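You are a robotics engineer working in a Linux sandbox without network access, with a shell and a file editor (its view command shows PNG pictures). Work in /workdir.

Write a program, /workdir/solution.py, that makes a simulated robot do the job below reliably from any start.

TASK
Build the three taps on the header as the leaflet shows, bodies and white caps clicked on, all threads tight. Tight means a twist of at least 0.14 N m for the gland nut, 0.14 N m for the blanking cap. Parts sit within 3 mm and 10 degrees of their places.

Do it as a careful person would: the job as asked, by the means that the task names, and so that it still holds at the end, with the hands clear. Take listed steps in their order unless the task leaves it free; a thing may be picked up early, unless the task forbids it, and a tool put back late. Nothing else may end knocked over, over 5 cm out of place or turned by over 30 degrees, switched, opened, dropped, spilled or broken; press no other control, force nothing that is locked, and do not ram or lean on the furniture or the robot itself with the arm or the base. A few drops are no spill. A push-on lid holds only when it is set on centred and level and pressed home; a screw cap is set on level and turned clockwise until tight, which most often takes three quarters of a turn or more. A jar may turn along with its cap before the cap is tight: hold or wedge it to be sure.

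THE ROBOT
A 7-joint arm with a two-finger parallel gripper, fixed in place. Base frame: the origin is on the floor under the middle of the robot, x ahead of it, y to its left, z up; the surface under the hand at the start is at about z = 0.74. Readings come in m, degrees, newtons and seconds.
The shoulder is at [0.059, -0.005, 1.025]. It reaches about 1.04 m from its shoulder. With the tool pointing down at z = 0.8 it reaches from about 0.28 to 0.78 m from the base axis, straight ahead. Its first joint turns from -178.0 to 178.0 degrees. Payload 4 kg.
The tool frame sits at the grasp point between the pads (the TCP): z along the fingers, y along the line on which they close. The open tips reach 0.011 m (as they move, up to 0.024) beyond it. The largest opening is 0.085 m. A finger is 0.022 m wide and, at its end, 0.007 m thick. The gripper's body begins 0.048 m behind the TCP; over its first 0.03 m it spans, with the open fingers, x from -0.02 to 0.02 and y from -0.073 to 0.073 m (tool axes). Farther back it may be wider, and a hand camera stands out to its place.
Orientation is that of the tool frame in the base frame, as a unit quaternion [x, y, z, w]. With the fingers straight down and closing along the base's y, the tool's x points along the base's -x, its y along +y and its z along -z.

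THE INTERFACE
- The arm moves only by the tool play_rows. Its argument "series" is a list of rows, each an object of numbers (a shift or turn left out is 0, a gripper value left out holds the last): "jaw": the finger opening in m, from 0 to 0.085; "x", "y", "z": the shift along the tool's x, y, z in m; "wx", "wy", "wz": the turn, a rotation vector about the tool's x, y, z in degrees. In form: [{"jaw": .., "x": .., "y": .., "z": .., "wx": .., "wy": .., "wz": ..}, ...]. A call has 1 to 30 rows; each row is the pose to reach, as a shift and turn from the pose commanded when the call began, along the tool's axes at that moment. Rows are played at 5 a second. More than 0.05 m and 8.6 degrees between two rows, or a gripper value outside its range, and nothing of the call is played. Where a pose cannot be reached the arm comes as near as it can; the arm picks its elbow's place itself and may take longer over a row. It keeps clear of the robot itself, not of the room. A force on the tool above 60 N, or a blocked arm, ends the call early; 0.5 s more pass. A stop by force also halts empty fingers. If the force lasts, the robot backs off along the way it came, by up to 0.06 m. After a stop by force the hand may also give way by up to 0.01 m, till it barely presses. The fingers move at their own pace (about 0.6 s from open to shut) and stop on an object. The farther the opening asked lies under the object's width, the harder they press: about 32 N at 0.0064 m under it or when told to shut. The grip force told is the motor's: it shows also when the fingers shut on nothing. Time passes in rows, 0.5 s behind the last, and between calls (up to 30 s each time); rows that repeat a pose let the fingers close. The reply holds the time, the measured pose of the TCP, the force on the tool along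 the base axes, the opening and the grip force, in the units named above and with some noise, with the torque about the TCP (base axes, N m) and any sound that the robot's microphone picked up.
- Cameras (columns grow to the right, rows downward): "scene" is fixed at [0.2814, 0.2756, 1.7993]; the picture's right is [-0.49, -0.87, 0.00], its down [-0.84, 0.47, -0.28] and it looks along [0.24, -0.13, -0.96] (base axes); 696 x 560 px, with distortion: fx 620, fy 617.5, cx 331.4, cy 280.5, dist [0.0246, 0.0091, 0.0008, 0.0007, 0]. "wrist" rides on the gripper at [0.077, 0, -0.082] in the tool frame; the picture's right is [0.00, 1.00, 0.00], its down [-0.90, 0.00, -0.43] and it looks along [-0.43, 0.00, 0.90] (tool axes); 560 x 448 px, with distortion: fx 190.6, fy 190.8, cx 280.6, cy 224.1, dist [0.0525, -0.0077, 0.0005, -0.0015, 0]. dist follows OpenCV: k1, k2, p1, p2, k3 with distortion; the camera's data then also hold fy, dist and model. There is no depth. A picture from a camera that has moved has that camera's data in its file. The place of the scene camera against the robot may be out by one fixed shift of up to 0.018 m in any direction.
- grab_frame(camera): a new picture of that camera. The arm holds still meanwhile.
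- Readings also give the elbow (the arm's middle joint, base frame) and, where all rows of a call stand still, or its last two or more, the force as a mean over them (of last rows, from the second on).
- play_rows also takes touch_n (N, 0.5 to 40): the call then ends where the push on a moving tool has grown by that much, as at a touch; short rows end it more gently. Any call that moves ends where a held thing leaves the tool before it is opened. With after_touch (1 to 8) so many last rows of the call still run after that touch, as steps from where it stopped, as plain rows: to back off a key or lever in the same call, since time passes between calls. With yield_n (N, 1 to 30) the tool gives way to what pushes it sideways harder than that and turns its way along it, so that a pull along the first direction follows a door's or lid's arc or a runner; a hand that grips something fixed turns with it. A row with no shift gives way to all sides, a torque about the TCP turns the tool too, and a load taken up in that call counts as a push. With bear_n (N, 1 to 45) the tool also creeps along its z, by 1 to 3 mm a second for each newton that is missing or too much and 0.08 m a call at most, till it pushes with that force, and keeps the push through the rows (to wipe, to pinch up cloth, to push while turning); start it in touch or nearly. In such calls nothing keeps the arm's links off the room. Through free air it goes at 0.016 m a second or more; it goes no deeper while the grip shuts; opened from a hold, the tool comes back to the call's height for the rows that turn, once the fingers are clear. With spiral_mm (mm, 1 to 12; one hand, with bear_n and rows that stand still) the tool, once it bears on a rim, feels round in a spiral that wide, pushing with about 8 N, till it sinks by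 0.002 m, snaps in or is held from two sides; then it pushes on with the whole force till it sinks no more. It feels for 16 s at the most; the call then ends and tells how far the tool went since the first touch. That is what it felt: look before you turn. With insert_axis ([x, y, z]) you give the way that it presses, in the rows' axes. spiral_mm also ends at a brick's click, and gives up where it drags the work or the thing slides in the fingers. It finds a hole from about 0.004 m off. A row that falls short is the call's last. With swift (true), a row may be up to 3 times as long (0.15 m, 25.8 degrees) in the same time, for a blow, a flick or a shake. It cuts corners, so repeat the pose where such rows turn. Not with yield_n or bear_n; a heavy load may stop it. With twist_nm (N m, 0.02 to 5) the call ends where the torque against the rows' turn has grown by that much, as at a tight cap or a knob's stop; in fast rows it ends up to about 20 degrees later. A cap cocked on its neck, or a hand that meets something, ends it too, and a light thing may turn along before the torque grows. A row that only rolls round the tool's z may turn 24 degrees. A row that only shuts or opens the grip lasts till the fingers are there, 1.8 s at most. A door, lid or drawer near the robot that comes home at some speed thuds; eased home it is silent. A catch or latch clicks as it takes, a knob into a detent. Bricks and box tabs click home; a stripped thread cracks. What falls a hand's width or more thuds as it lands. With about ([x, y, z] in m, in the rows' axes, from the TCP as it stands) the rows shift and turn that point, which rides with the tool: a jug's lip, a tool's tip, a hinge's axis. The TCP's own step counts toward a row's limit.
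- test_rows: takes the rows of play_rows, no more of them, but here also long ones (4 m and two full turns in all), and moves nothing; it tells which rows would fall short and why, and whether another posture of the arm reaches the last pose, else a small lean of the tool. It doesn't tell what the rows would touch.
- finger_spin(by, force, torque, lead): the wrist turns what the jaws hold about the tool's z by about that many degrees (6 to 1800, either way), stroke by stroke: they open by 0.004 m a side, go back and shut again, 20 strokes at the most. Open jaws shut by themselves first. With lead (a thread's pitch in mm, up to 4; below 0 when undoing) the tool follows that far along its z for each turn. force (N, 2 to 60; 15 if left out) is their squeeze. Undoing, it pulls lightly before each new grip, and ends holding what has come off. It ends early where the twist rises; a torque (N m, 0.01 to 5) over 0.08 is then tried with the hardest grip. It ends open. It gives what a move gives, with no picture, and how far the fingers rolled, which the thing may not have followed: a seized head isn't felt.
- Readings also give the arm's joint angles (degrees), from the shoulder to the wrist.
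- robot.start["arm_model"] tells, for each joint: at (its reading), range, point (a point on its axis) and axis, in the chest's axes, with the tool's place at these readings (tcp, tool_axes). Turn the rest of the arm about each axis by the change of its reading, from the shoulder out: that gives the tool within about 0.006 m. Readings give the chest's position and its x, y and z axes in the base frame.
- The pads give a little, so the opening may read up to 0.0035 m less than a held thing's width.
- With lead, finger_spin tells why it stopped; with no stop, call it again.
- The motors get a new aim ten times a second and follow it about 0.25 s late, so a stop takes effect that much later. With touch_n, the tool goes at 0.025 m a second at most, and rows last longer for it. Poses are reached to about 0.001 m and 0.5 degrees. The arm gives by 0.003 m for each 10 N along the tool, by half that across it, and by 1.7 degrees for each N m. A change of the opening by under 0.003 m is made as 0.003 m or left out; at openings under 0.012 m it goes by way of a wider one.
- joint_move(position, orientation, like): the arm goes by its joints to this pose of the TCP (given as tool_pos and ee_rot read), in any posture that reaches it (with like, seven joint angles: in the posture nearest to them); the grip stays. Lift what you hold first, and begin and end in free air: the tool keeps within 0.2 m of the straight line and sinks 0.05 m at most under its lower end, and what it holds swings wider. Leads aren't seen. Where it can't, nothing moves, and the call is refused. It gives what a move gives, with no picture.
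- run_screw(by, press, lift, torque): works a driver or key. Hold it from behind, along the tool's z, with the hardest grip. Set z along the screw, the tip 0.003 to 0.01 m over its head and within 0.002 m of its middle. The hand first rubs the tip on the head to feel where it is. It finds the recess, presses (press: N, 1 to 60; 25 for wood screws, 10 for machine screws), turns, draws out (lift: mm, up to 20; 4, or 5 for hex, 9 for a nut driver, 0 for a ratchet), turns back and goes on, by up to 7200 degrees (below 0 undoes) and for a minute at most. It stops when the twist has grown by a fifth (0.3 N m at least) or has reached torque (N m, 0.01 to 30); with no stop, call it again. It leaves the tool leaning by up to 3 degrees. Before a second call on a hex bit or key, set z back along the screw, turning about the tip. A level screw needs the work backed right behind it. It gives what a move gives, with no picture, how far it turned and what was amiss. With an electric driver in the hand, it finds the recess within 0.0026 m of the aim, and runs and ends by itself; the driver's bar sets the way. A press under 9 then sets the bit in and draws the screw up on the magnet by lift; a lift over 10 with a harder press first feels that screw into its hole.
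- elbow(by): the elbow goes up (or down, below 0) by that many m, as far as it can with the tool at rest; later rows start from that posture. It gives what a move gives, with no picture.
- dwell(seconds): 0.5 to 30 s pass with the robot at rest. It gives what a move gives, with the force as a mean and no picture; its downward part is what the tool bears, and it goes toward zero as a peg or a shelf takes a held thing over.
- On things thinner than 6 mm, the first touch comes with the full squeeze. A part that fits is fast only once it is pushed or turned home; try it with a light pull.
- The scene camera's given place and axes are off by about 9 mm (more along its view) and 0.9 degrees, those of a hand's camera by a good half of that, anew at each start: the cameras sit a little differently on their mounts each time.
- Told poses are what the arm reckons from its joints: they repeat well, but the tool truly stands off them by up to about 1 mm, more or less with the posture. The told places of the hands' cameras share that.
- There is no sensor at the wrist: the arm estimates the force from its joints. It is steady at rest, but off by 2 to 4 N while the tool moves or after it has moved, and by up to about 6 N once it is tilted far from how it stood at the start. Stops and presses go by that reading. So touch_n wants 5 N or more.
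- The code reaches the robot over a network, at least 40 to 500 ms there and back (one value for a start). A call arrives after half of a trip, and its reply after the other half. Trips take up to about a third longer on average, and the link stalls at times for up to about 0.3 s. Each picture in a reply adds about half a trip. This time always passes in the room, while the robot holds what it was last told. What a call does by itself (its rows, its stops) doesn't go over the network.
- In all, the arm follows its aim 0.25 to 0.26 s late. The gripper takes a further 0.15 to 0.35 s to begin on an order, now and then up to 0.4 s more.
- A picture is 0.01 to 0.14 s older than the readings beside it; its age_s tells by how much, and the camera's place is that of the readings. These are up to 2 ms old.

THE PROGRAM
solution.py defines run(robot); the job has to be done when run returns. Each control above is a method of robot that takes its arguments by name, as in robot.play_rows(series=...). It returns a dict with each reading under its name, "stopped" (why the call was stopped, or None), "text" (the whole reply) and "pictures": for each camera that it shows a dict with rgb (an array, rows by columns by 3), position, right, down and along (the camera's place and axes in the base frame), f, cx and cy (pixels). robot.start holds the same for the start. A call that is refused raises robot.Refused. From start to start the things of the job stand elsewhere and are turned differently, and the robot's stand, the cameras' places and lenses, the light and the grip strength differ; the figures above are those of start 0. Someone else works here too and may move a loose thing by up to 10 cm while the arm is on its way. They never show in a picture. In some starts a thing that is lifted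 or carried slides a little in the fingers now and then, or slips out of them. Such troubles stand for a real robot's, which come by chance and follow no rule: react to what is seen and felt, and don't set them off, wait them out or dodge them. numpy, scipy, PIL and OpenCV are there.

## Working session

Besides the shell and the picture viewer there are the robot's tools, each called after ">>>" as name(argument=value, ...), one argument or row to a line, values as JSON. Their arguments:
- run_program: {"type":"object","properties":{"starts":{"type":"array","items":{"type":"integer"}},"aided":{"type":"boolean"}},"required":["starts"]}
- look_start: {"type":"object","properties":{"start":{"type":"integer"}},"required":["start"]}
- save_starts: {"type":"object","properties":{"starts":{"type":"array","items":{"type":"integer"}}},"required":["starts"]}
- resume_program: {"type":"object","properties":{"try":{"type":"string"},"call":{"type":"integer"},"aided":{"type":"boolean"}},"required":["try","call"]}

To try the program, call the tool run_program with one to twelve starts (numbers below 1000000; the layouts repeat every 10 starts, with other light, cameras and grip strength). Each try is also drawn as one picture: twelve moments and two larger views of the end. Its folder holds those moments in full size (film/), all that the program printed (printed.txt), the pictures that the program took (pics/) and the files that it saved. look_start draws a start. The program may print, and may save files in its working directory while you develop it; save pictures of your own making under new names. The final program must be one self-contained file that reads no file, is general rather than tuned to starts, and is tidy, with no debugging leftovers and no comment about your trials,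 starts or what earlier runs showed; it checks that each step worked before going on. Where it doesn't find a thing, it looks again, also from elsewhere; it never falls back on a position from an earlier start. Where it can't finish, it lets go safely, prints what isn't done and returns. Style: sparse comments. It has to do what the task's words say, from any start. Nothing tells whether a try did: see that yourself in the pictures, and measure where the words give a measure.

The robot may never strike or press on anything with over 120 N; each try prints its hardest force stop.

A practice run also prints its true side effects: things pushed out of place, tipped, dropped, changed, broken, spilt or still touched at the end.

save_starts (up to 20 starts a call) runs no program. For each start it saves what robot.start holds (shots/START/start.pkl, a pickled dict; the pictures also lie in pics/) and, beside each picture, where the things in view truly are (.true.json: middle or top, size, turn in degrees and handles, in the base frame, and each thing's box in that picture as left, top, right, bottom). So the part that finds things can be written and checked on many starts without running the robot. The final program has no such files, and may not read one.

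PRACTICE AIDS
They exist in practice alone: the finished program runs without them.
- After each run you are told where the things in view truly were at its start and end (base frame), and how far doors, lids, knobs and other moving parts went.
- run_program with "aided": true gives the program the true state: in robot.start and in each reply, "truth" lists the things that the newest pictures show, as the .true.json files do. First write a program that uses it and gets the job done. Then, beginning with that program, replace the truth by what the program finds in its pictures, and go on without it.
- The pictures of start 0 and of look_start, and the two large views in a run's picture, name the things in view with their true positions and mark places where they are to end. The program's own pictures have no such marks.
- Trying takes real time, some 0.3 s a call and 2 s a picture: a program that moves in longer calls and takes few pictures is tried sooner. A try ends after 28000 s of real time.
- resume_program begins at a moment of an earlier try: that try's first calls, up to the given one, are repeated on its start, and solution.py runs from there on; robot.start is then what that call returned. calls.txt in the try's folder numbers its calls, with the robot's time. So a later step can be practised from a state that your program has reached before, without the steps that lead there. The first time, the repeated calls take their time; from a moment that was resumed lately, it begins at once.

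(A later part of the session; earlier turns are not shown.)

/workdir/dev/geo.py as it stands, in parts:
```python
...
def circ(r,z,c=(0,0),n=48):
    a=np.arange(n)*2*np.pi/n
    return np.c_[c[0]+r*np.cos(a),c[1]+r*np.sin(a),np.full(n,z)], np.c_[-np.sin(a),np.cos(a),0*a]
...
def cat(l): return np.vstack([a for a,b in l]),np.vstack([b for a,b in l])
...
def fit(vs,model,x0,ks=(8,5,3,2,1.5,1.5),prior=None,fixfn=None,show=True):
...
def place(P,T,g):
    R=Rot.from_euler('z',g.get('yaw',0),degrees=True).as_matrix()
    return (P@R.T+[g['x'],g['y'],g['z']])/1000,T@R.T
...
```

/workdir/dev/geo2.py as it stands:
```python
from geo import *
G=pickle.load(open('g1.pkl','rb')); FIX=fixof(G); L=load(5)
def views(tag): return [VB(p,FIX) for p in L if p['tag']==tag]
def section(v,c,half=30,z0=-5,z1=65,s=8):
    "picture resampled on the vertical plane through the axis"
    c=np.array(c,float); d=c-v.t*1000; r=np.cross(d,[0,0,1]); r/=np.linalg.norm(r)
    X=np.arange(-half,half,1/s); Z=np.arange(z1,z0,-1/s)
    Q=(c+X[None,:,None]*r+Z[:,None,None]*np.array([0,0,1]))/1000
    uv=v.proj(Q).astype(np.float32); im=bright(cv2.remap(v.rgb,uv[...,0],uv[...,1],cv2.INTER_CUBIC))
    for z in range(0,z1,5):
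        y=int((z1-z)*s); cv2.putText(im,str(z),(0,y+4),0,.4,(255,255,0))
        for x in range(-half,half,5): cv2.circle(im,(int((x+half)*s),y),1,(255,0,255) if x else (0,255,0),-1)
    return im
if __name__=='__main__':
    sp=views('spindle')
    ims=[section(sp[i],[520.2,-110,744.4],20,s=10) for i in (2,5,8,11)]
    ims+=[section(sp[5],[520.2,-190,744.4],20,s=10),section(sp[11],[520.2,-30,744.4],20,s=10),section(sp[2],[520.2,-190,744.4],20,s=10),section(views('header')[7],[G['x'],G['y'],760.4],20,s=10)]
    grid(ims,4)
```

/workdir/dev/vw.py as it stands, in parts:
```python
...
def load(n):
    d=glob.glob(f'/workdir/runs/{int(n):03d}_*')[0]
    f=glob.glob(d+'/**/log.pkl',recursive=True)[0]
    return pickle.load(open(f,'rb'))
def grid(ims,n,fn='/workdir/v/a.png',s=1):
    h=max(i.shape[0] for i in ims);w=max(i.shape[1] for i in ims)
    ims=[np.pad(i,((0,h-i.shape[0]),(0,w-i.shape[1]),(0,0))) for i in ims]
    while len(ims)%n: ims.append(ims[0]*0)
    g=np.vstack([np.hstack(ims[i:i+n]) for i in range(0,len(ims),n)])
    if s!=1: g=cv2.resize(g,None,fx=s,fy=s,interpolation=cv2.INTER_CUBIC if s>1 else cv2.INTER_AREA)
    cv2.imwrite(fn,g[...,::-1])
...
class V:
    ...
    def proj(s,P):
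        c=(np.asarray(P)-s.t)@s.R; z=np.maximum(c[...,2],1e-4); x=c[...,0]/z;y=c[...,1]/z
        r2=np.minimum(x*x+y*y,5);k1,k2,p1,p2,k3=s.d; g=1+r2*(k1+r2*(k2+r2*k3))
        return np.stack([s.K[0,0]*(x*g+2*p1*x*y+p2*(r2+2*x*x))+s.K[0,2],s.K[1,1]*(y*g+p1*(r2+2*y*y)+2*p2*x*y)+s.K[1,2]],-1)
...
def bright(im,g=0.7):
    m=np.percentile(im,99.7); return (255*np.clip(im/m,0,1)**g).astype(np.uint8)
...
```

View /workdir/v/a.png

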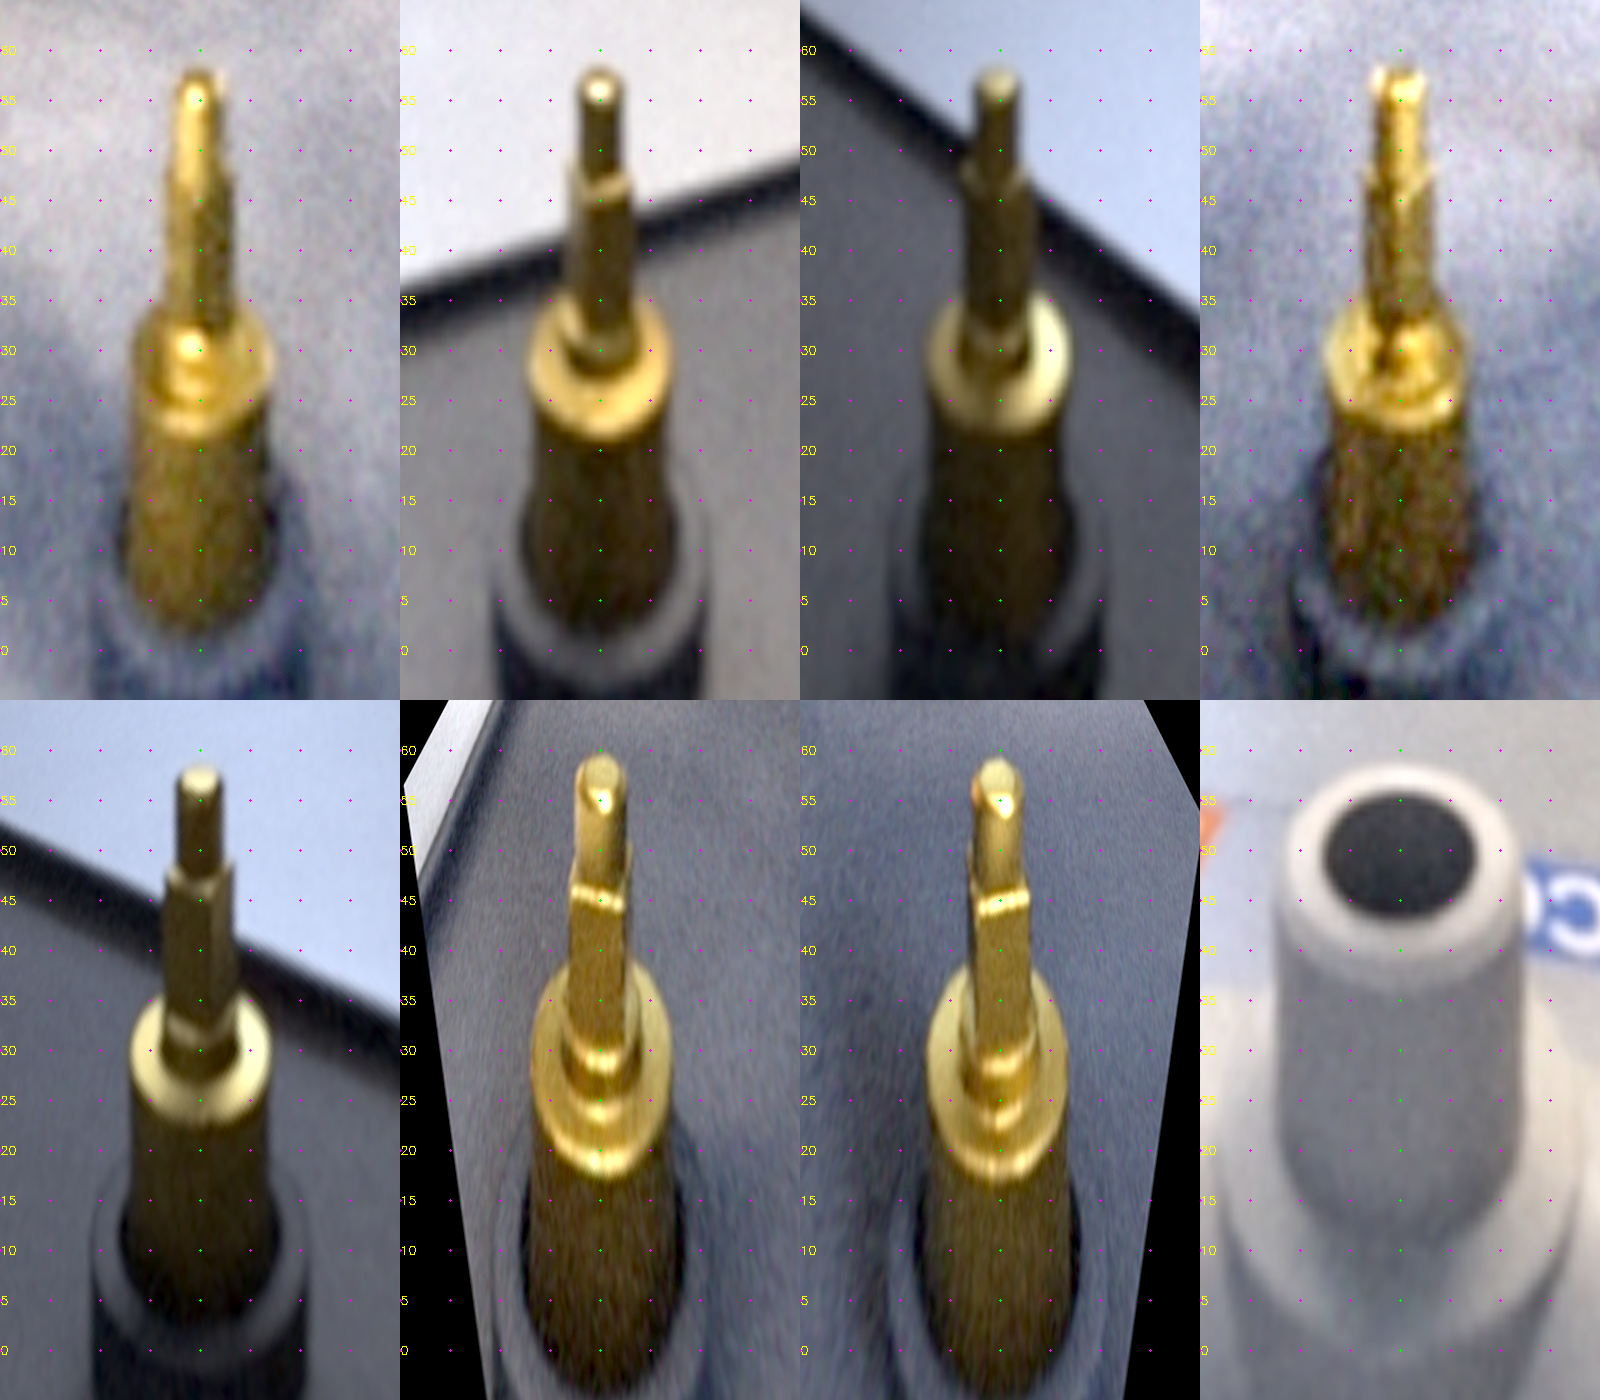

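```bash
cd /workdir/dev; cat > geo3.py <<'EOF'
from geo2 import *
def rings(spec):
    def m(g,v):
        l=[];W=[]
        d=v.t[:2]*1000-[g['x'],g['y']]
        for r,z,mode in spec:
            P,T=circ(g[r],-g[z] if z else 0); l.append((P,T))
            front=((d-P[:,:2])*P[:,:2]).sum(1)>0
            W.append(np.ones(len(P)) if mode=='all' else front*1. if mode=='front' else 1.-front)
        return (*place(*cat(l),g),np.concatenate(W))
    return m
print('seal');fit(views('seal'),rings([('ro',0,'back'),('ri',0,'front'),('ro','h','front')]),dict(x=525,y=452,z=752,ro=17.3,ri=13,h=8),ks=(3,2,1.5,1))
print('seal');fit(views('seal'),rings([('ro',0,'all'),('ri',0,'all')]),dict(x=525,y=452,z=752,ro=17.3,ri=13),ks=(3,2,1.5,1))
print('nut');n=fit(views('nut'),rings([('ro',0,'all'),('ri',0,'all')]),dict(x=694,y=-181,z=760,ro=18,ri=4.3),ks=(3,2,1.5,1))
print('cap');c=fit(views('cap'),rings([('ro',0,'all')]),dict(x=770,y=-74,z=757,ro=8.5),ks=(3,2,1.5,1))
print('yellow');y=fit(views('yellow')+views('seal')[:2]+views('body')[:1],rings([('ro',0,'all')]),dict(x=622,y=460,z=766,ro=17.5),ks=(3,2,1.5,1))
L4=load(4)
bv=[VB(p,FIX) for p in [L4[0],L4[2],L4[3],L4[5],L4[7],L[0],L[1],L[2],L[3],L[15],L[16],L[17],L[9],L[10]]]
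print('body');b=fit(bv,rings([('ri',0,'all')]),dict(x=650,y=372,z=794,ri=7.7),ks=(3,2,1.5,1))
ims=[section(v,[b['x'],b['y'],744.4],70,z0=-15,z1=70,s=6) for v in (bv[3],bv[9],bv[10])]+[section(views('body')[-1],[724.7,584.8,744.4],70,z0=-15,z1=70,s=6)]
top=np.vstack([np.hstack(ims[:2]),np.hstack(ims[2:])])
r=[section(views('cap')[5],[c['x'],c['y'],744.4],20,z0=-15,z1=35,s=10),section(views('nut')[5],[n['x'],n['y'],744.4],20,z0=-15,z1=35,s=10)]
v=views('red')[0]
R=Rot.from_euler('z',64,degrees=True).as_matrix()
X=np.arange(-30,30,1/14);Y=np.arange(-15,15,1/14)
Q=(np.stack(np.broadcast_arrays(X[None],-Y[:,None],0),-1)@R.T+[701.2,56,754.4])/1000
uv=v.proj(Q).astype(np.float32); im=bright(cv2.remap(v.rgb,uv[...,0],uv[...,1],cv2.INTER_CUBIC))
for x in range(0,60,5):
    for yy in range(0,30,5): cv2.circle(im,(x*14,yy*14),1,(0,0,255),-1)
im=np.pad(im,((0,500-im.shape[0]),(0,0),(0,0)))
bot=np.hstack(r+[im]); bot=np.pad(bot,((0,0),(0,top.shape[1]-bot.shape[1]),(0,0)))
grid([np.vstack([top,bot])],1)
EOF
python3 geo3.py; cd ..; python3 -c "
import json
for i in range(10):
    t=json.load(open(f'shots/{i}/pics/000_scene.true.json'))['things']
    print(i,[(x['yaw']) for x in t if 'spindle' in x['name']],[(x['name'][:8],round(((x['centre'][0]-.06)**2+x['centre'][1]**2)**.5,3)) for x in t if ((x['centre'][0]-.06)**2+x['centre'][1]**2)**.5>.7])
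"
```

```text
seal
med [0.24 0.15 0.11 0.11 0.1  0.09]
{'x': 525.17, 'y': 452.16, 'z': 752.56, 'ro': 17.84, 'ri': 12.88, 'h': 8.57}
seal
med [0.2  0.16 0.17 0.16 0.11 0.12]
{'x': 525.22, 'y': 452.17, 'z': 752.38, 'ro': 17.92, 'ri': 12.84}
nut
med [0.22 0.28 0.29 0.23 0.24 0.22]
{'x': 694.14, 'y': -181.15, 'z': 760.42, 'ro': 18.28, 'ri': 4.27}
cap
med [0.12 0.09 0.14 0.14 0.17 0.11]
{'x': 770.08, 'y': -74.1, 'z': 756.71, 'ro': 8.62}
yellow
med [0.26 0.21  nan 0.42 0.17]
{'x': 622.16, 'y': 460.03, 'z': 766.75, 'ro': 17.71}
body
med [0.33 0.15 0.42 0.24 0.28 0.33 0.2   nan  nan 0.7  0.24 0.21  nan  nan]
{'x': 649.99, 'y': 371.82, 'z': 793.81, 'ri': 7.28}
0 [-90.0, -90.0, -90.0] [('red wing', 0.736), ('tap body', 0.766), ('gland nu', 0.736), ('tap body', 0.766), ('gland nu', 0.757)]
1 [-90.0, -90.0, -90.0] [('outlet s', 0.707), ('blue win', 0.708), ('tap body', 0.781), ('handle c', 0.709), ('tap body', 0.87), ('handle c', 0.714)]
2 [-90.0, -90.0, -90.0] [('red wing', 0.729), ('blue win', 0.714), ('orange w', 0.764), ('tap body', 0.726), ('gland nu', 0.745), ('handle c', 0.781)]
3 [-90.0, -90.0, -90.0] [('blue win', 0.811), ('orange w', 0.75), ('tap body', 0.706), ('gland nu', 0.757), ('handle c', 0.735)]
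4 [-90.0, -90.0, -90.0] [('red wing', 0.736), ('tap body', 0.728), ('handle c', 0.803)]
5 [-90.0, -90.0, -90.0] [('red wing', 0.854), ('orange w', 0.705), ('gland nu', 0.807), ('handle c', 0.807)]
6 [-90.0, -90.0, -90.0] [('red wing', 0.701), ('blue win', 0.754)]
7 [-90.0, -90.0, -90.0] [('red wing', 0.706), ('blue win', 0.728), ('tap body', 0.704), ('handle c', 0.807), ('tap body', 0.757)]
8 [-90.0, -90.0, -90.0] [('orange w', 0.735), ('tap body', 0.743), ('tap body', 0.847), ('handle c', 0.733)]
9 [-90.0, -90.0, -90.0] [('red wing', 0.779), ('blue win', 0.725), ('tap body', 0.704), ('handle c', 0.702), ('tap body', 0.724), ('gland nu', 0.812), ('handle c', 0.735)]
numpy/_core/fromnumeric.py:3860: RuntimeWarning: Mean of empty slice.
  return _methods._mean(a, axis=axis, dtype=dtype,
numpy/_core/_methods.py:144: RuntimeWarning: invalid value encountered in scalar divide
  ret = ret.dtype.type(ret / rcount)
```

View /workdir/v/a.png

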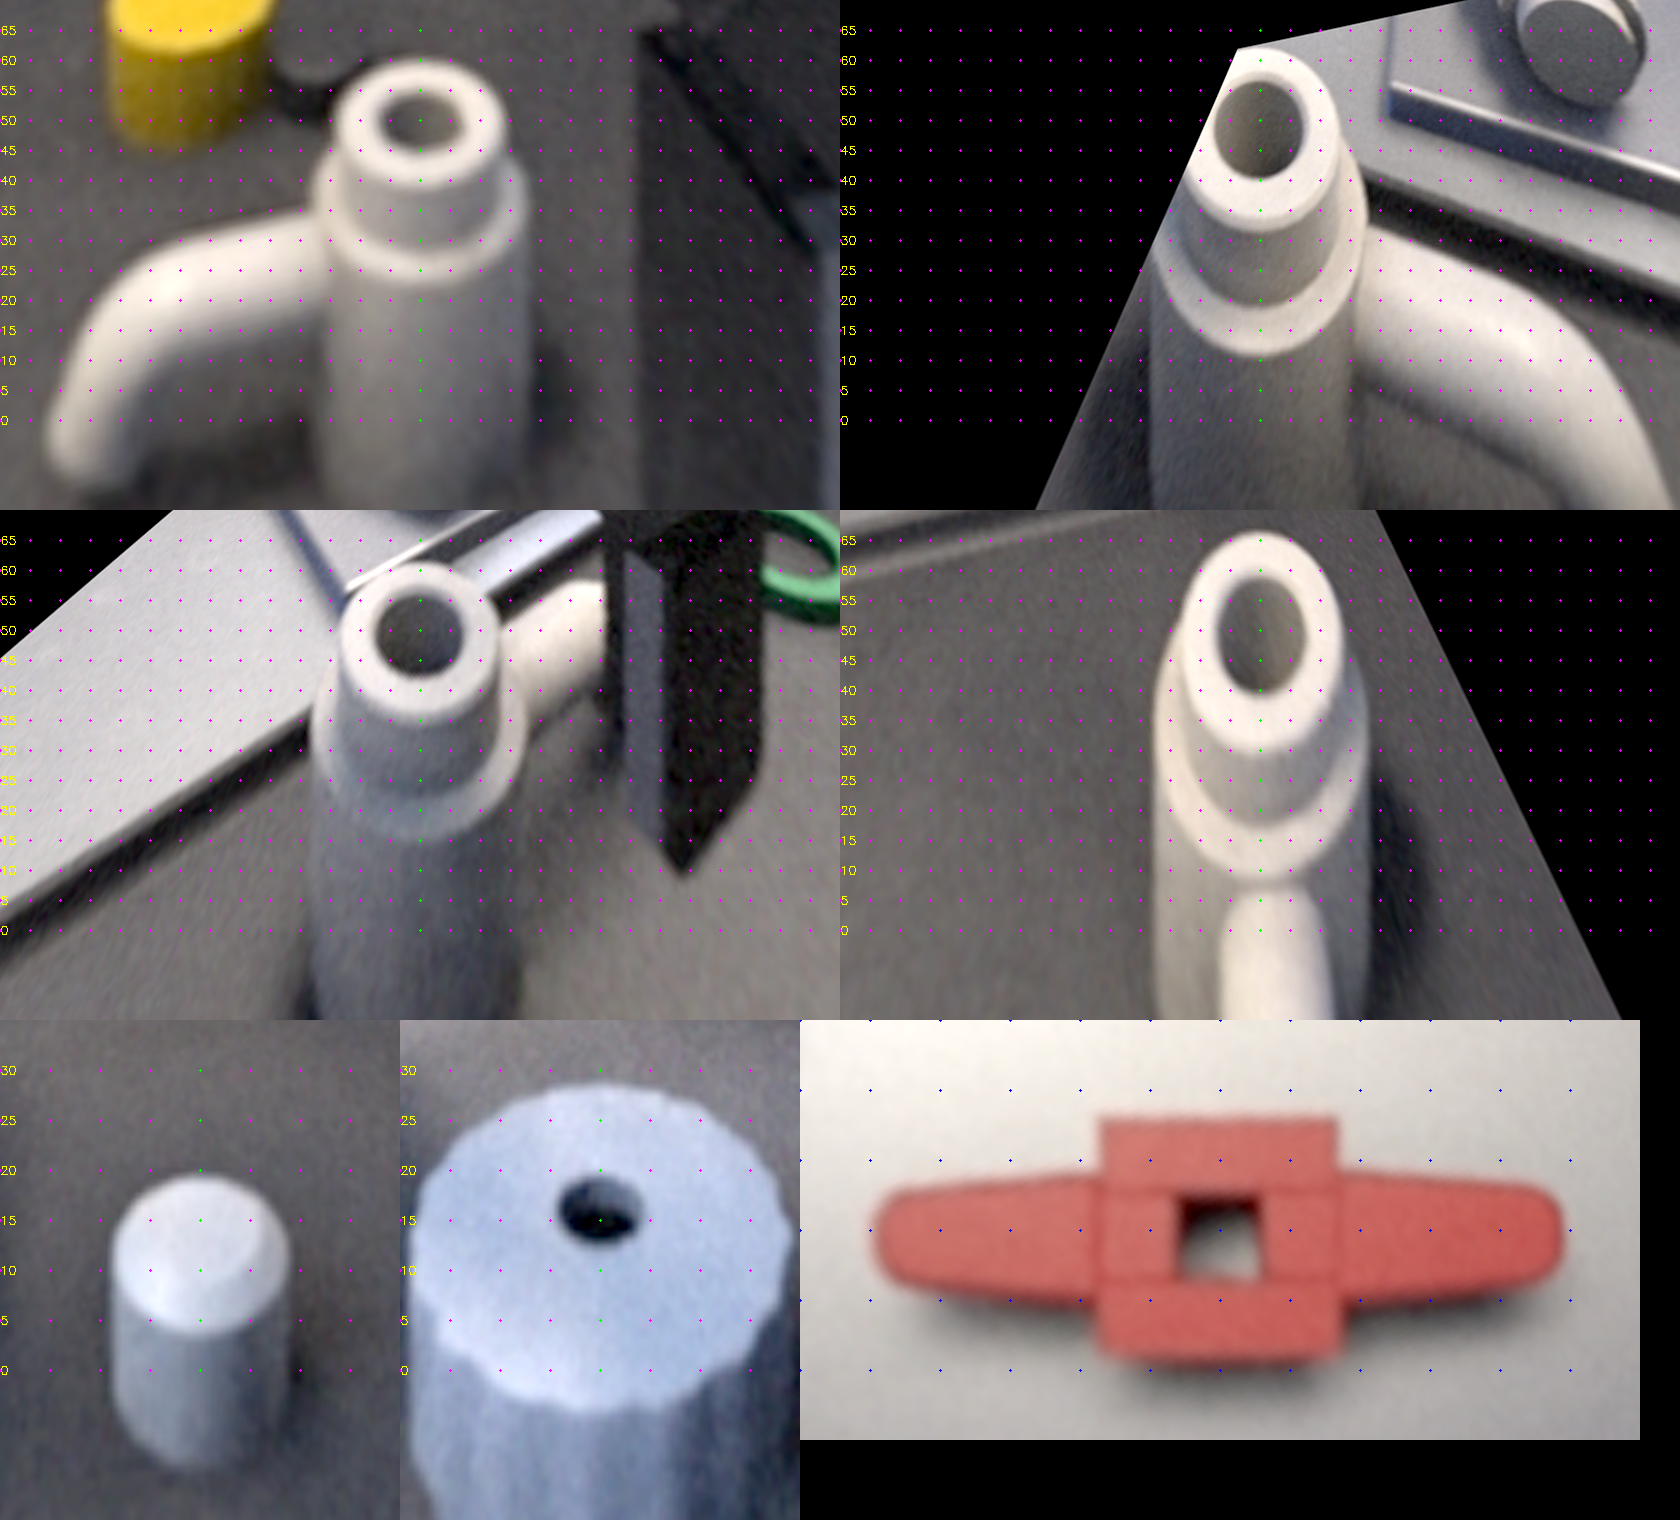

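```bash
cd /workdir; cat > dev/base1.py <<'EOF'
import numpy as np, cv2, pickle, time
from scipy.spatial.transform import Rotation as Rot

def down(psi, tilt=0.0, side=0.0):
    return (Rot.from_euler('z', psi, degrees=True) * Rot.from_euler('x', 180, degrees=True) * Rot.from_euler('yx', [tilt, side], degrees=True)).as_matrix()
def tip(w):
    return 0.011 + 0.05715 * (np.sqrt(1 - (w / 0.1143 - 0.103) ** 2) - 0.767)

class Arm:
    def __init__(s, robot):
        s.r = robot; s.log = []; s.verbose = True; s.take(robot.dwell(seconds=0.5)); s.cp, s.cR = s.p, s.R
    def take(s, o):
        s.o = o
        s.p = np.array(o['tool_pos'], float); s.R = Rot.from_quat(o['ee_rot']).as_matrix()
        return o
    def sync(s):
        s.play([{}, {}, {}], tag='sync'); s.cp, s.cR = s.p, s.R
    def psi(s):
        h = np.degrees(np.arctan2(s.cR[1, 0], s.cR[0, 0]))
        g = np.degrees(np.arctan2(s.p[1], s.p[0])) + s.o['joint angles'][6]
        return h + 360 * np.round((g - h) / 360)
    def play(s, rows, tag='', **kw):
        o = s.take(s.r.play_rows(series=rows, **kw))
        r = rows[-1]
        s.cp = s.cp + s.cR @ [r.get(k, 0) for k in 'xyz']; s.cR = s.cR @ Rot.from_rotvec([r.get('w' + k, 0) for k in 'xyz'], degrees=True).as_matrix()
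        if o['stopped'] or 'bear_n' in kw or 'yield_n' in kw: s.cp, s.cR = s.p, s.R
        if tag or kw or o['stopped']: print(tag, len(rows), kw, s.brief())
        return o
    def brief(s):
        o = s.o
        extra = [l for l in o['text'].split('\n') if l.split(':')[0] not in ('clock','tool_pos','ee_rot','contact_force','moment','opening','grasp_force','joint angles','elbow','chest position','chest axes','mean force',"joints allow a turn about the tool's z of")]
        return f"t={o['clock']} p={o['tool_pos']} psi={np.degrees(np.arctan2(s.R[1, 0], s.R[0, 0])):.1f} F={o.get('mean force', o['contact_force'])} M={o['moment']} op={o['opening']} gf={o['grasp_force']} {extra}"
    def go(s, p, psi=None, tilt=0., side=0., jaw=None, step=0.04, still=0, **kw):
        p = np.array(p, float); p0 = s.cp.copy(); psi0 = s.psi()
        if psi is None: psi = psi0
        w0 = Rot.from_matrix(down(psi0).T @ s.cR).as_rotvec(); w1 = Rot.from_matrix(down(psi).T @ down(psi, tilt, side)).as_rotvec()
        ang = abs(psi - psi0) + np.degrees(np.linalg.norm(w1 - w0))
        n = int(max(1, np.ceil(np.linalg.norm(p - p0) / step), np.ceil(ang / 8.)))
        poses = [(p0 + (p - p0) * t, down(psi0 + (psi - psi0) * t) @ Rot.from_rotvec(w0 + (w1 - w0) * t).as_matrix()) for t in list(np.arange(1, n + 1) / n) + [1] * still]
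        for i in range(0, len(poses), 20):
            rows = []
            for q, R in poses[i:i + 20]:
                d = s.cR.T @ (q - s.cp); w = Rot.from_matrix(s.cR.T @ R).as_rotvec(degrees=True)
                row = dict(x=d[0], y=d[1], z=d[2], wx=w[0], wy=w[1], wz=w[2])
                if jaw is not None: row['jaw'] = jaw
                rows.append({k: float(v) for k, v in row.items()})
            o = s.play(rows, **kw)
            if o['stopped']: break
        return o
    def exact(s, p, psi, **kw):
        s.go(p, psi, still=3, **kw); s.cp, s.cR = s.p, s.R
        s.go(p, psi, still=2, **kw)
    def z(s, z, **kw): return s.go([*s.cp[:2], z], **kw)
    def jaw(s, w):
        return s.play([{'jaw': float(w)}, {}, {}], tag=f'jaw {w}')
    def look(s, tag='', cam='wrist'):
        o = s.r.grab_frame(camera=cam)
        pic = dict(o['pictures'][cam]); pic.update(tag=tag, p=s.p.copy(), R=s.R.copy(), opening=s.o['opening'], truth=o.get('truth'), J=s.o['joint angles'], cam=cam)
        s.log.append(pic)
        for t in o.get('truth') or []:
            if t['foot_top_z'][0] > 0.746: print('     truth', len(s.log) - 1, t['name'], t['centre'], t['yaw'], t['tilt'], t['foot_top_z'], t['size'])
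        return pic
    def save(s):
        pickle.dump(s.log, open('log.pkl', 'wb'))
def pick(a, xy, ztip, psi, w, grips, tag):
    print('-----', tag)
    a.z(0.93); a.go([*xy, 0.93], psi, jaw=w + 0.014)
    a.exact([*xy, ztip + tip(w) + 0.03], psi); a.look(tag + ' over')
    a.z(ztip + tip(w), step=0.006, still=2, tag='down')
    for g in grips: a.jaw(g)
    a.look(tag + ' gripped')
    a.z(a.cp[2] + 0.02, step=0.005); a.z(0.93)
def hover(a, xy, z, psi, tag):
    a.go([*xy, 0.93], psi); a.exact([*xy, z], psi, step=0.02); a.play([{}, {}], tag='hover'); a.look(tag + ' hover')
def leave(a, w, tag):
    a.jaw(w); a.sync(); a.look(tag + ' let go'); a.z(a.cp[2] + 0.045, step=0.01, still=3); a.look(tag + ' placed')
OUT = [(0.59025, 0.20195 + d) for d in (0.076, 0, -0.076, -0.144)]
EOF
cat > dev/e4.py <<'EOF'
def run(robot):
    a = Arm(robot)
    try:
        O = OUT[2]
        pick(a, (0.5252, 0.3721), 0.746, -90, 0.036, (0.035, 0.032), 'seal')
        hover(a, O, 0.8104 + 0.004 + 0.0016 + tip(0.036), -90, 'seal')
        a.z(0.778 + tip(0.036), step=0.002, touch_n=6); a.sync()
        leave(a, 0.05, 'seal')
        pick(a, (0.650, 0.3719), 0.7835, -90, 0.027, (0.024, 0.020), 'body')
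        hover(a, O, 0.8104 + 0.004 + 0.039 + tip(0.027), -90, 'body')
        a.z(0.78 + 0.039 + tip(0.027), step=0.002, touch_n=6); a.sync()
        for f in (10, 18, 26, 34): a.play([{}] * 8, bear_n=f)
        a.z(a.cp[2]); a.sync()
        leave(a, 0.05, 'body')
        pick(a, (0.5202, -0.030), 0.7444 + 0.0345, -90, 0.0055, (0.0,), 'spindle')
        hover(a, O, 0.842 + 0.004 + 0.0345 + tip(0.005), -90, 'spindle')
        a.z(0.80 + 0.0345 + tip(0.005), step=0.002, touch_n=6); a.sync()
        leave(a, 0.03, 'spindle')
        pick(a, (0.69414, -0.18115), 0.7444 + 0.003, -90, 0.036, (0.033, 0.029), 'nut')
        hover(a, O, 0.872 + 0.003 + tip(0.036), 0, 'nut')
        a.z(0.82 + tip(0.036), step=0.002, touch_n=6); a.sync(); a.look('nut on')
    finally:
        a.save()
EOF
cat dev/base1.py dev/e4.py > solution.py
```

```text
(no output)
```

>>> run_program(
  starts=[1],
  aided=true,
)

```text
start 1: the program ran to its end; ended at 149 s after 95 calls; force stops 0; side effects: header body2 is still touched; picture: runs/007_start1/film.png
truly, at the start (base frame, m): tap header middle [0.575, 0.17, 0.775], turned -90.0 degrees; outlet seal middle [0.525, 0.532, 0.748], turned -90.0 degrees; tap spindle middle [0.52, -0.03, 0.772], turned -90.0 degrees; red wing handle middle [0.701, 0.056, 0.747], turned 64.0 degrees; outlet seal middle [0.525, 0.452, 0.748], turned -90.0 degrees; tap spindle middle [0.52, -0.11, 0.772], turned -90.0 degrees; blue wing handle middle [0.757, -0.122, 0.751], turned 173.0 degrees; outlet seal middle [0.525, 0.372, 0.748], turned -90.0 degrees; tap spindle middle [0.52, -0.19, 0.772], turned -90.0 degrees; orange wing handle middle [0.639, -0.106, 0.751], turned 142.0 degrees; tap body middle [0.557, 0.603, 0.769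], turned -129.0 degrees; gland nut middle [0.617, -0.2, 0.752], turned 177.0 degrees; handle cap middle [0.769, 0.015, 0.747], turned 23.0 degrees; tap body middle [0.722, 0.564, 0.769], turned -7.0 degrees; gland nut middle [0.694, -0.181, 0.752], turned -142.0 degrees; handle cap middle [0.77, -0.074, 0.751], turned 62.0 degrees
truly, at the end (base frame, m): tap header middle [0.575, 0.17, 0.775], turned -90.0 degrees; outlet seal middle [0.525, 0.532, 0.748], turned -90.0 degrees; tap spindle middle [0.59, 0.126, 0.843], turned -90.0 degrees; red wing handle middle [0.701, 0.056, 0.747], turned 64.0 degrees; outlet seal middle [0.525, 0.452, 0.748], turned -90.0 degrees; tap spindle middle [0.52, -0.11, 0.772], turned -90.0 degrees; outlet seal middle [0.524, 0.372, 0.748], turned -90.0 degrees; tap spindle middle [0.52, -0.19, 0.772], turned -90.0 degrees; orange wing handle middle [0.639, -0.106, 0.751], turned 142.0 degrees; tap body middle [0.557, 0.603, 0.769], turned -129.0 degrees; tap body middle [0.722, 0.564, 0.769], turned -7.0 degrees; gland nut middle [0.608, -0.136, 0.752], turned -144.0 degrees; tap body middle [0.569, 0.126, 0.819], turned -89.0 degrees; gland nut middle [0.793, -0.167, 0.752], turned 84.0 degrees; handle cap middle [0.679, 0.124, 0.747], turned 43.0 degrees; blanking cap middle [0.622, 0.46, 0.755], turned -162.0 degrees
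02, 0.8035] psi=-90.1 F=[-0.04, -0.77, -0.7] M=[0.26, -0.03, 0.13] op=0.0056 gf=37.3 []
hover 2 {} t=105.4 p=[0.5903, 0.1256, 0.9044] psi=-90.0 F=[0.3, -0.22, 0.44] M=[0.04, 0.29, -0.07] op=0.0056 gf=38.3 []
     truth 12 tap spindle [0.59, 0.126, 0.873] -90.0 1 [0.845, 0.902] [0.014, 0.014, 0.057]
 20 {'touch_n': 6} t=110.1 p=[0.5903, 0.1256, 0.8738] psi=-90.0 F=[-1.1, 0.1, 0.1] M=[0.19, -0.12, -0.07] op=0.0056 gf=37.4 ["stopped in row 19: the force on the tool changed by as much as was asked; the commanded pose now lies on the row's line, as far along as the tool got"]
sync 3 {} t=111.5 p=[0.5903, 0.1256, 0.8738] psi=-90.0 F=[-1.09, 0.06, -0.07] M=[0.19, -0.13, -0.07] op=0.0056 gf=38.6 []
jaw 0.03 3 {} t=113.2 p=[0.5904, 0.1256, 0.8738] psi=-90.0 F=[-0.88, 0.06, -0.19] M=[0.2, -0.12, -0.07] op=0.03 gf=0.0 []
sync 3 {} t=114.5 p=[0.5904, 0.1256, 0.8738] psi=-90.0 F=[-0.86, 0.06, -0.18] M=[0.2, -0.15, -0.07] op=0.03 gf=0.1 []
     truth 13 tap spindle [0.59, 0.126, 0.843] -90.0 0 [0.814, 0.871] [0.014, 0.014, 0.057]
     truth 14 tap spindle [0.59, 0.126, 0.843] -90.0 0 [0.814, 0.871] [0.014, 0.014, 0.057]
----- nut
     truth 15 tap spindle [0.59, 0.126, 0.843] -90.0 0 [0.814, 0.871] [0.014, 0.014, 0.057]
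down 8 {} t=126.8 p=[0.6944, -0.1806, 0.7705] psi=-90.0 F=[1.03, 0.57, 1.49] M=[-0.06, 0.21, -0.02] op=0.0501 gf=0.0 []
jaw 0.033 3 {} t=128.3 p=[0.6944, -0.1806, 0.7704] psi=-90.0 F=[0.92, 0.64, 1.61] M=[-0.05, 0.2, -0.02] op=0.0328 gf=0.0 []
jaw 0.029 3 {} t=129.6 p=[0.6943, -0.1806, 0.7704] psi=-90.0 F=[0.83, 0.17, 1.24] M=[-0.04, 0.2, -0.01] op=0.0289 gf=0.1 []
     truth 16 tap spindle [0.59, 0.126, 0.843] -90.0 0 [0.814, 0.871] [0.014, 0.014, 0.057]
hover 2 {} t=140.3 p=[0.5907, 0.126, 0.8979] psi=0.2 F=[-1.78, 0.78, 1.56] M=[-0.06, -0.17, -0.12] op=0.0289 gf=0.0 []
     truth 17 tap spindle [0.59, 0.126, 0.843] -90.0 0 [0.814, 0.871] [0.014, 0.014, 0.057]
 20 {'touch_n': 6} t=145.3 p=[0.5913, 0.1257, 0.8584] psi=0.2 F=[-1.8, -1.3, 0.6] M=[0.26, -0.21, -0.04] op=0.0289 gf=0.1 []
 8 {'touch_n': 6} t=147.0 p=[0.5911, 0.126, 0.8561] psi=0.2 F=[-0.7, -1.0, 1.7] M=[0.2, 0.06, -0.08] op=0.0289 gf=0.4 ["stopped in row 5: the force on the tool changed by as much as was asked; the commanded pose now lies on the row's line, as far along as the tool got"]
sync 3 {} t=148.3 p=[0.5913, 0.126, 0.8562] psi=0.2 F=[-0.53, -0.91, 1.3] M=[0.2, 0.03, -0.08] op=0.0289 gf=0.3 []
     truth 18 tap spindle [0.59, 0.126, 0.843] -90.0 0 [0.814, 0.871] [0.014, 0.014, 0.057]
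```

```bash
cd /workdir; cut -c1-400 runs/007*/printed.txt
```

```text
----- seal
down 8 {} t=11.9 p=[0.5256, 0.3726, 0.7689] psi=-89.8 F=[0.87, 1.58, 0.12] M=[-0.2, 0.31, 0.03] op=0.0501 gf=0.2 []
jaw 0.035 3 {} t=13.6 p=[0.5257, 0.3726, 0.7692] psi=-89.8 F=[0.63, 1.7, 0.47] M=[-0.15, 0.4, -0.11] op=0.0356 gf=0.3 []
jaw 0.032 3 {} t=15.1 p=[0.5257, 0.3726, 0.7694] psi=-89.8 F=[0.86, 1.37, 0.71] M=[-0.15, 0.42, -0.13] op=0.032 gf=0.2 []
hover 2 {} t=25.5 p=[0.5904, 0.1261, 0.8391] psi=-89.8 F=[0.7, 0.45, 1.36] M=[0.08, 0.27, 0.16] op=0.0312 gf=0.1 []
 20 {'touch_n': 6} t=30.5 p=[0.5908, 0.126, 0.8097] psi=-89.8 F=[0.2, 1.5, 1.1] M=[-0.08, 0.23, -0.02] op=0.0316 gf=0.2 ["stopped in row 19: the force on the tool changed by as much as was asked; the commanded pose now lies on the row's line, as far along as the tool got"]
sync 3 {} t=31.8 p=[0.591, 0.126, 0.8097] psi=-89.8 F=[0.43, 1.6, 0.79] M=[-0.07, 0.19, -0.02] op=0.0312 gf=0.0 []
jaw 0.05 3 {} t=33.5 p=[0.5909, 0.126, 0.8097] psi=-89.8 F=[0.54, 1.63, 0.57] M=[-0.06, 0.21, -0.02] op=0.0504 gf=0.0 []
sync 3 {} t=34.8 p=[0.5909, 0.126, 0.8097] psi=-89.8 F=[0.54, 1.65, 0.54] M=[-0.09, 0.2, -0.02] op=0.0504 gf=0.2 []
----- body
down 8 {} t=47.3 p=[0.6501, 0.3719, 0.8075] psi=-90.4 F=[1.09, -0.1, 1.03] M=[0.18, 0.34, 0.05] op=0.0412 gf=0.1 []
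jaw 0.024 3 {} t=49.0 p=[0.6502, 0.372, 0.8079] psi=-90.4 F=[1.03, -0.21, 1.21] M=[0.15, 0.28, 0.06] op=0.0268 gf=10.8 []
jaw 0.02 3 {} t=50.7 p=[0.6502, 0.372, 0.8079] psi=-90.4 F=[0.91, -0.32, 1.15] M=[0.14, 0.31, 0.06] op=0.0268 gf=29.6 []
hover 2 {} t=61.0 p=[0.5899, 0.1262, 0.8773] psi=-89.8 F=[-1.35, 2.47, -1.09] M=[-0.32, -0.14, 0.07] op=0.0268 gf=29.8 []
 18 {'touch_n': 6} t=64.5 p=[0.5903, 0.126, 0.8592] psi=-89.8 F=[-1.6, 0.0, 2.0] M=[-0.08, -0.13, 0.13] op=0.0268 gf=29.8 ["stopped in row 12: the force on the tool changed by as much as was asked; the commanded pose now lies on the row's line, as far along as the tool got"]
sync 3 {} t=65.8 p=[0.5903, 0.126, 0.8592] psi=-89.8 F=[-1.56, 0.05, 1.92] M=[-0.04, -0.12, 0.13] op=0.0268 gf=29.6 []
 8 {'bear_n': 10} t=68.1 p=[0.5905, 0.1261, 0.859] psi=-89.8 F=[-2.25, -0.28, 8.42] M=[-0.11, -0.09, 0.13] op=0.0268 gf=29.9 []
 8 {'bear_n': 18} t=70.4 p=[0.59, 0.1258, 0.8573] psi=-89.8 F=[-4.87, -0.97, 15.92] M=[0.06, 0.13, 0.13] op=0.0268 gf=30.2 ['heard: snap']
 8 {'bear_n': 26} t=72.9 p=[0.59, 0.1259, 0.8562] psi=-89.8 F=[-8.84, -1.92, 24.37] M=[0.14, 0.3, 0.11] op=0.0268 gf=30.7 []
 8 {'bear_n': 34} t=75.2 p=[0.59, 0.1259, 0.8562] psi=-89.8 F=[-11.53, -2.61, 32.63] M=[0.09, 0.44, 0.11] op=0.0268 gf=30.6 []
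sync 3 {} t=77.5 p=[0.59, 0.126, 0.8562] psi=-89.8 F=[-12.2, -2.81, 34.78] M=[0.08, 0.45, 0.11] op=0.0268 gf=30.1 []
jaw 0.05 3 {} t=80.0 p=[0.59, 0.126, 0.8562] psi=-89.8 F=[-1.17, -0.17, 0.33] M=[0.19, 0.06, 0.14] op=0.0501 gf=0.0 []
sync 3 {} t=81.3 p=[0.59, 0.126, 0.8562] psi=-89.8 F=[-1.12, -0.19, 0.28] M=[0.19, 0.06, 0.13] op=0.0501 gf=0.1 []
----- spindle
down 8 {} t=92.7 p=[0.5198, -0.0302, 0.8034] psi=-90.1 F=[-0.09, -0.81, -0.81] M=[0.26, -0.02, 0.14] op=0.02 gf=0.1 []
jaw 0.0 3 {} t=94.4 p=[0.52, -0.0302, 0.8035] psi=-90.1 F=[-0.04, -0.77, -0.7] M=[0.26, -0.03, 0.13] op=0.0056 gf=37.3 []
hover 2 {} t=105.4 p=[0.5903, 0.1256, 0.9044] psi=-90.0 F=[0.3, -0.22, 0.44] M=[0.04, 0.29, -0.07] op=0.0056 gf=38.3 []
     truth 12 tap spindle [0.59, 0.126, 0.873] -90.0 1 [0.845, 0.902] [0.014, 0.014, 0.057]
 20 {'touch_n': 6} t=110.1 p=[0.5903, 0.1256, 0.8738] psi=-90.0 F=[-1.1, 0.1, 0.1] M=[0.19, -0.12, -0.07] op=0.0056 gf=37.4 ["stopped in row 19: the force on the tool changed by as much as was asked; the commanded pose now lies on the row's line, as far along as the tool got"]
sync 3 {} t=111.5 p=[0.5903, 0.1256, 0.8738] psi=-90.0 F=[-1.09, 0.06, -0.07] M=[0.19, -0.13, -0.07] op=0.0056 gf=38.6 []
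jaw 0.03 3 {} t=113.2 p=[0.5904, 0.1256, 0.8738] psi=-90.0 F=[-0.88, 0.06, -0.19] M=[0.2, -0.12, -0.07] op=0.03 gf=0.0 []
sync 3 {} t=114.5 p=[0.5904, 0.1256, 0.8738] psi=-90.0 F=[-0.86, 0.06, -0.18] M=[0.2, -0.15, -0.07] op=0.03 gf=0.1 []
     truth 13 tap spindle [0.59, 0.126, 0.843] -90.0 0 [0.814, 0.871] [0.014, 0.014, 0.057]
     truth 14 tap spindle [0.59, 0.126, 0.843] -90.0 0 [0.814, 0.871] [0.014, 0.014, 0.057]
----- nut
     truth 15 tap spindle [0.59, 0.126, 0.843] -90.0 0 [0.814, 0.871] [0.014, 0.014, 0.057]
down 8 {} t=126.8 p=[0.6944, -0.1806, 0.7705] psi=-90.0 F=[1.03, 0.57, 1.49] M=[-0.06, 0.21, -0.02] op=0.0501 gf=0.0 []
jaw 0.033 3 {} t=128.3 p=[0.6944, -0.1806, 0.7704] psi=-90.0 F=[0.92, 0.64, 1.61] M=[-0.05, 0.2, -0.02] op=0.0328 gf=0.0 []
jaw 0.029 3 {} t=129.6 p=[0.6943, -0.1806, 0.7704] psi=-90.0 F=[0.83, 0.17, 1.24] M=[-0.04, 0.2, -0.01] op=0.0289 gf=0.1 []
     truth 16 tap spindle [0.59, 0.126, 0.843] -90.0 0 [0.814, 0.871] [0.014, 0.014, 0.057]
hover 2 {} t=140.3 p=[0.5907, 0.126, 0.8979] psi=0.2 F=[-1.78, 0.78, 1.56] M=[-0.06, -0.17, -0.12] op=0.0289 gf=0.0 []
     truth 17 tap spindle [0.59, 0.126, 0.843] -90.0 0 [0.814, 0.871] [0.014, 0.014, 0.057]
 20 {'touch_n': 6} t=145.3 p=[0.5913, 0.1257, 0.8584] psi=0.2 F=[-1.8, -1.3, 0.6] M=[0.26, -0.21, -0.04] op=0.0289 gf=0.1 []
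 8 {'touch_n': 6} t=147.0 p=[0.5911, 0.126, 0.8561] psi=0.2 F=[-0.7, -1.0, 1.7] M=[0.2, 0.06, -0.08] op=0.0289 gf=0.4 ["stopped in row 5: the force on the tool changed by as much as was asked; the commanded pose now lies on the row's line, as far along as the tool got"]
sync 3 {} t=148.3 p=[0.5913, 0.126, 0.8562] psi=0.2 F=[-0.53, -0.91, 1.3] M=[0.2, 0.03, -0.08] op=0.0289 gf=0.3 []
     truth 18 tap spindle [0.59, 0.126, 0.843] -90.0 0 [0.814, 0.871] [0.014, 0.014, 0.057]
```

```bash
cd /workdir/dev; cat >> vw.py <<'EOF'
def hand(L,idx=None,n=7,box=(170,340,195,365),s=1.7,fn='/workdir/v/a.png'):
    ims=[]
    for i,p in enumerate(L):
        if idx is not None and i not in idx: continue
        im=cv2.resize(bright(p['rgb'][box[0]:box[1],box[2]:box[3]])[::-1,::-1].copy(),None,fx=s,fy=s,interpolation=cv2.INTER_CUBIC); cv2.putText(im,f"{i} {p['tag']}",(3,15),0,.5,(255,255,0)); ims.append(im)
    grid(ims,n,fn)
EOF
python3 -c "
from vw import *
hand(load(7))"; cat ../runs/007*/calls.txt | tr '\n' ';' | sed 's/play_rows/p/g; s/grab_frame/G/g'
```

```text
1 1.2 s dwell;2 2.6 s p;3 5.9 s p;4 8.0 s p;5 9.3 s p;6 9.5 s G;7 11.9 s p;8 13.6 s p;9 15.1 s p;10 15.3 s G;11 17.2 s p;12 18.7 s p;13 20.8 s p;14 23.1 s p;15 24.4 s p;16 25.5 s p;17 25.7 s G;18 30.5 s p;19 31.8 s p;20 33.5 s p;21 34.8 s p;22 35.0 s G;23 37.5 s p;24 37.6 s G;25 39.1 s p;26 41.4 s p;27 43.3 s p;28 44.7 s p;29 44.9 s G;30 47.3 s p;31 49.0 s p;32 50.7 s p;33 50.9 s G;34 52.7 s p;35 54.1 s p;36 56.6 s p;37 58.5 s p;38 59.8 s p;39 61.0 s p;40 61.1 s G;41 64.5 s p;42 65.8 s p;43 68.1 s p;44 70.4 s p;45 72.9 s p;46 75.2 s p;47 76.1 s p;48 77.5 s p;49 80.0 s p;50 81.3 s p;51 81.5 s G;52 83.9 s p;53 84.1 s G;54 85.1 s p;55 86.8 s p;56 88.8 s p;57 90.1 s p;58 90.3 s G;59 92.7 s p;60 94.4 s p;61 94.6 s G;62 96.4 s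 p;63 98.0 s p;64 100.4 s p;65 103.0 s p;66 104.2 s p;67 105.4 s p;68 105.5 s G;69 110.1 s p;70 111.5 s p;71 113.2 s p;72 114.5 s p;73 114.6 s G;74 117.0 s p;75 117.3 s G;76 118.3 s p;77 120.8 s p;78 122.9 s p;79 124.2 s p;80 124.4 s G;81 126.8 s p;82 128.3 s p;83 129.6 s p;84 129.8 s G;85 131.6 s p;86 133.1 s p;87 136.2 s p;88 137.9 s p;89 139.2 s p;90 140.3 s p;91 140.5 s G;92 145.3 s p;93 147.0 s p;94 148.3 s p;95 148.5 s G;
```

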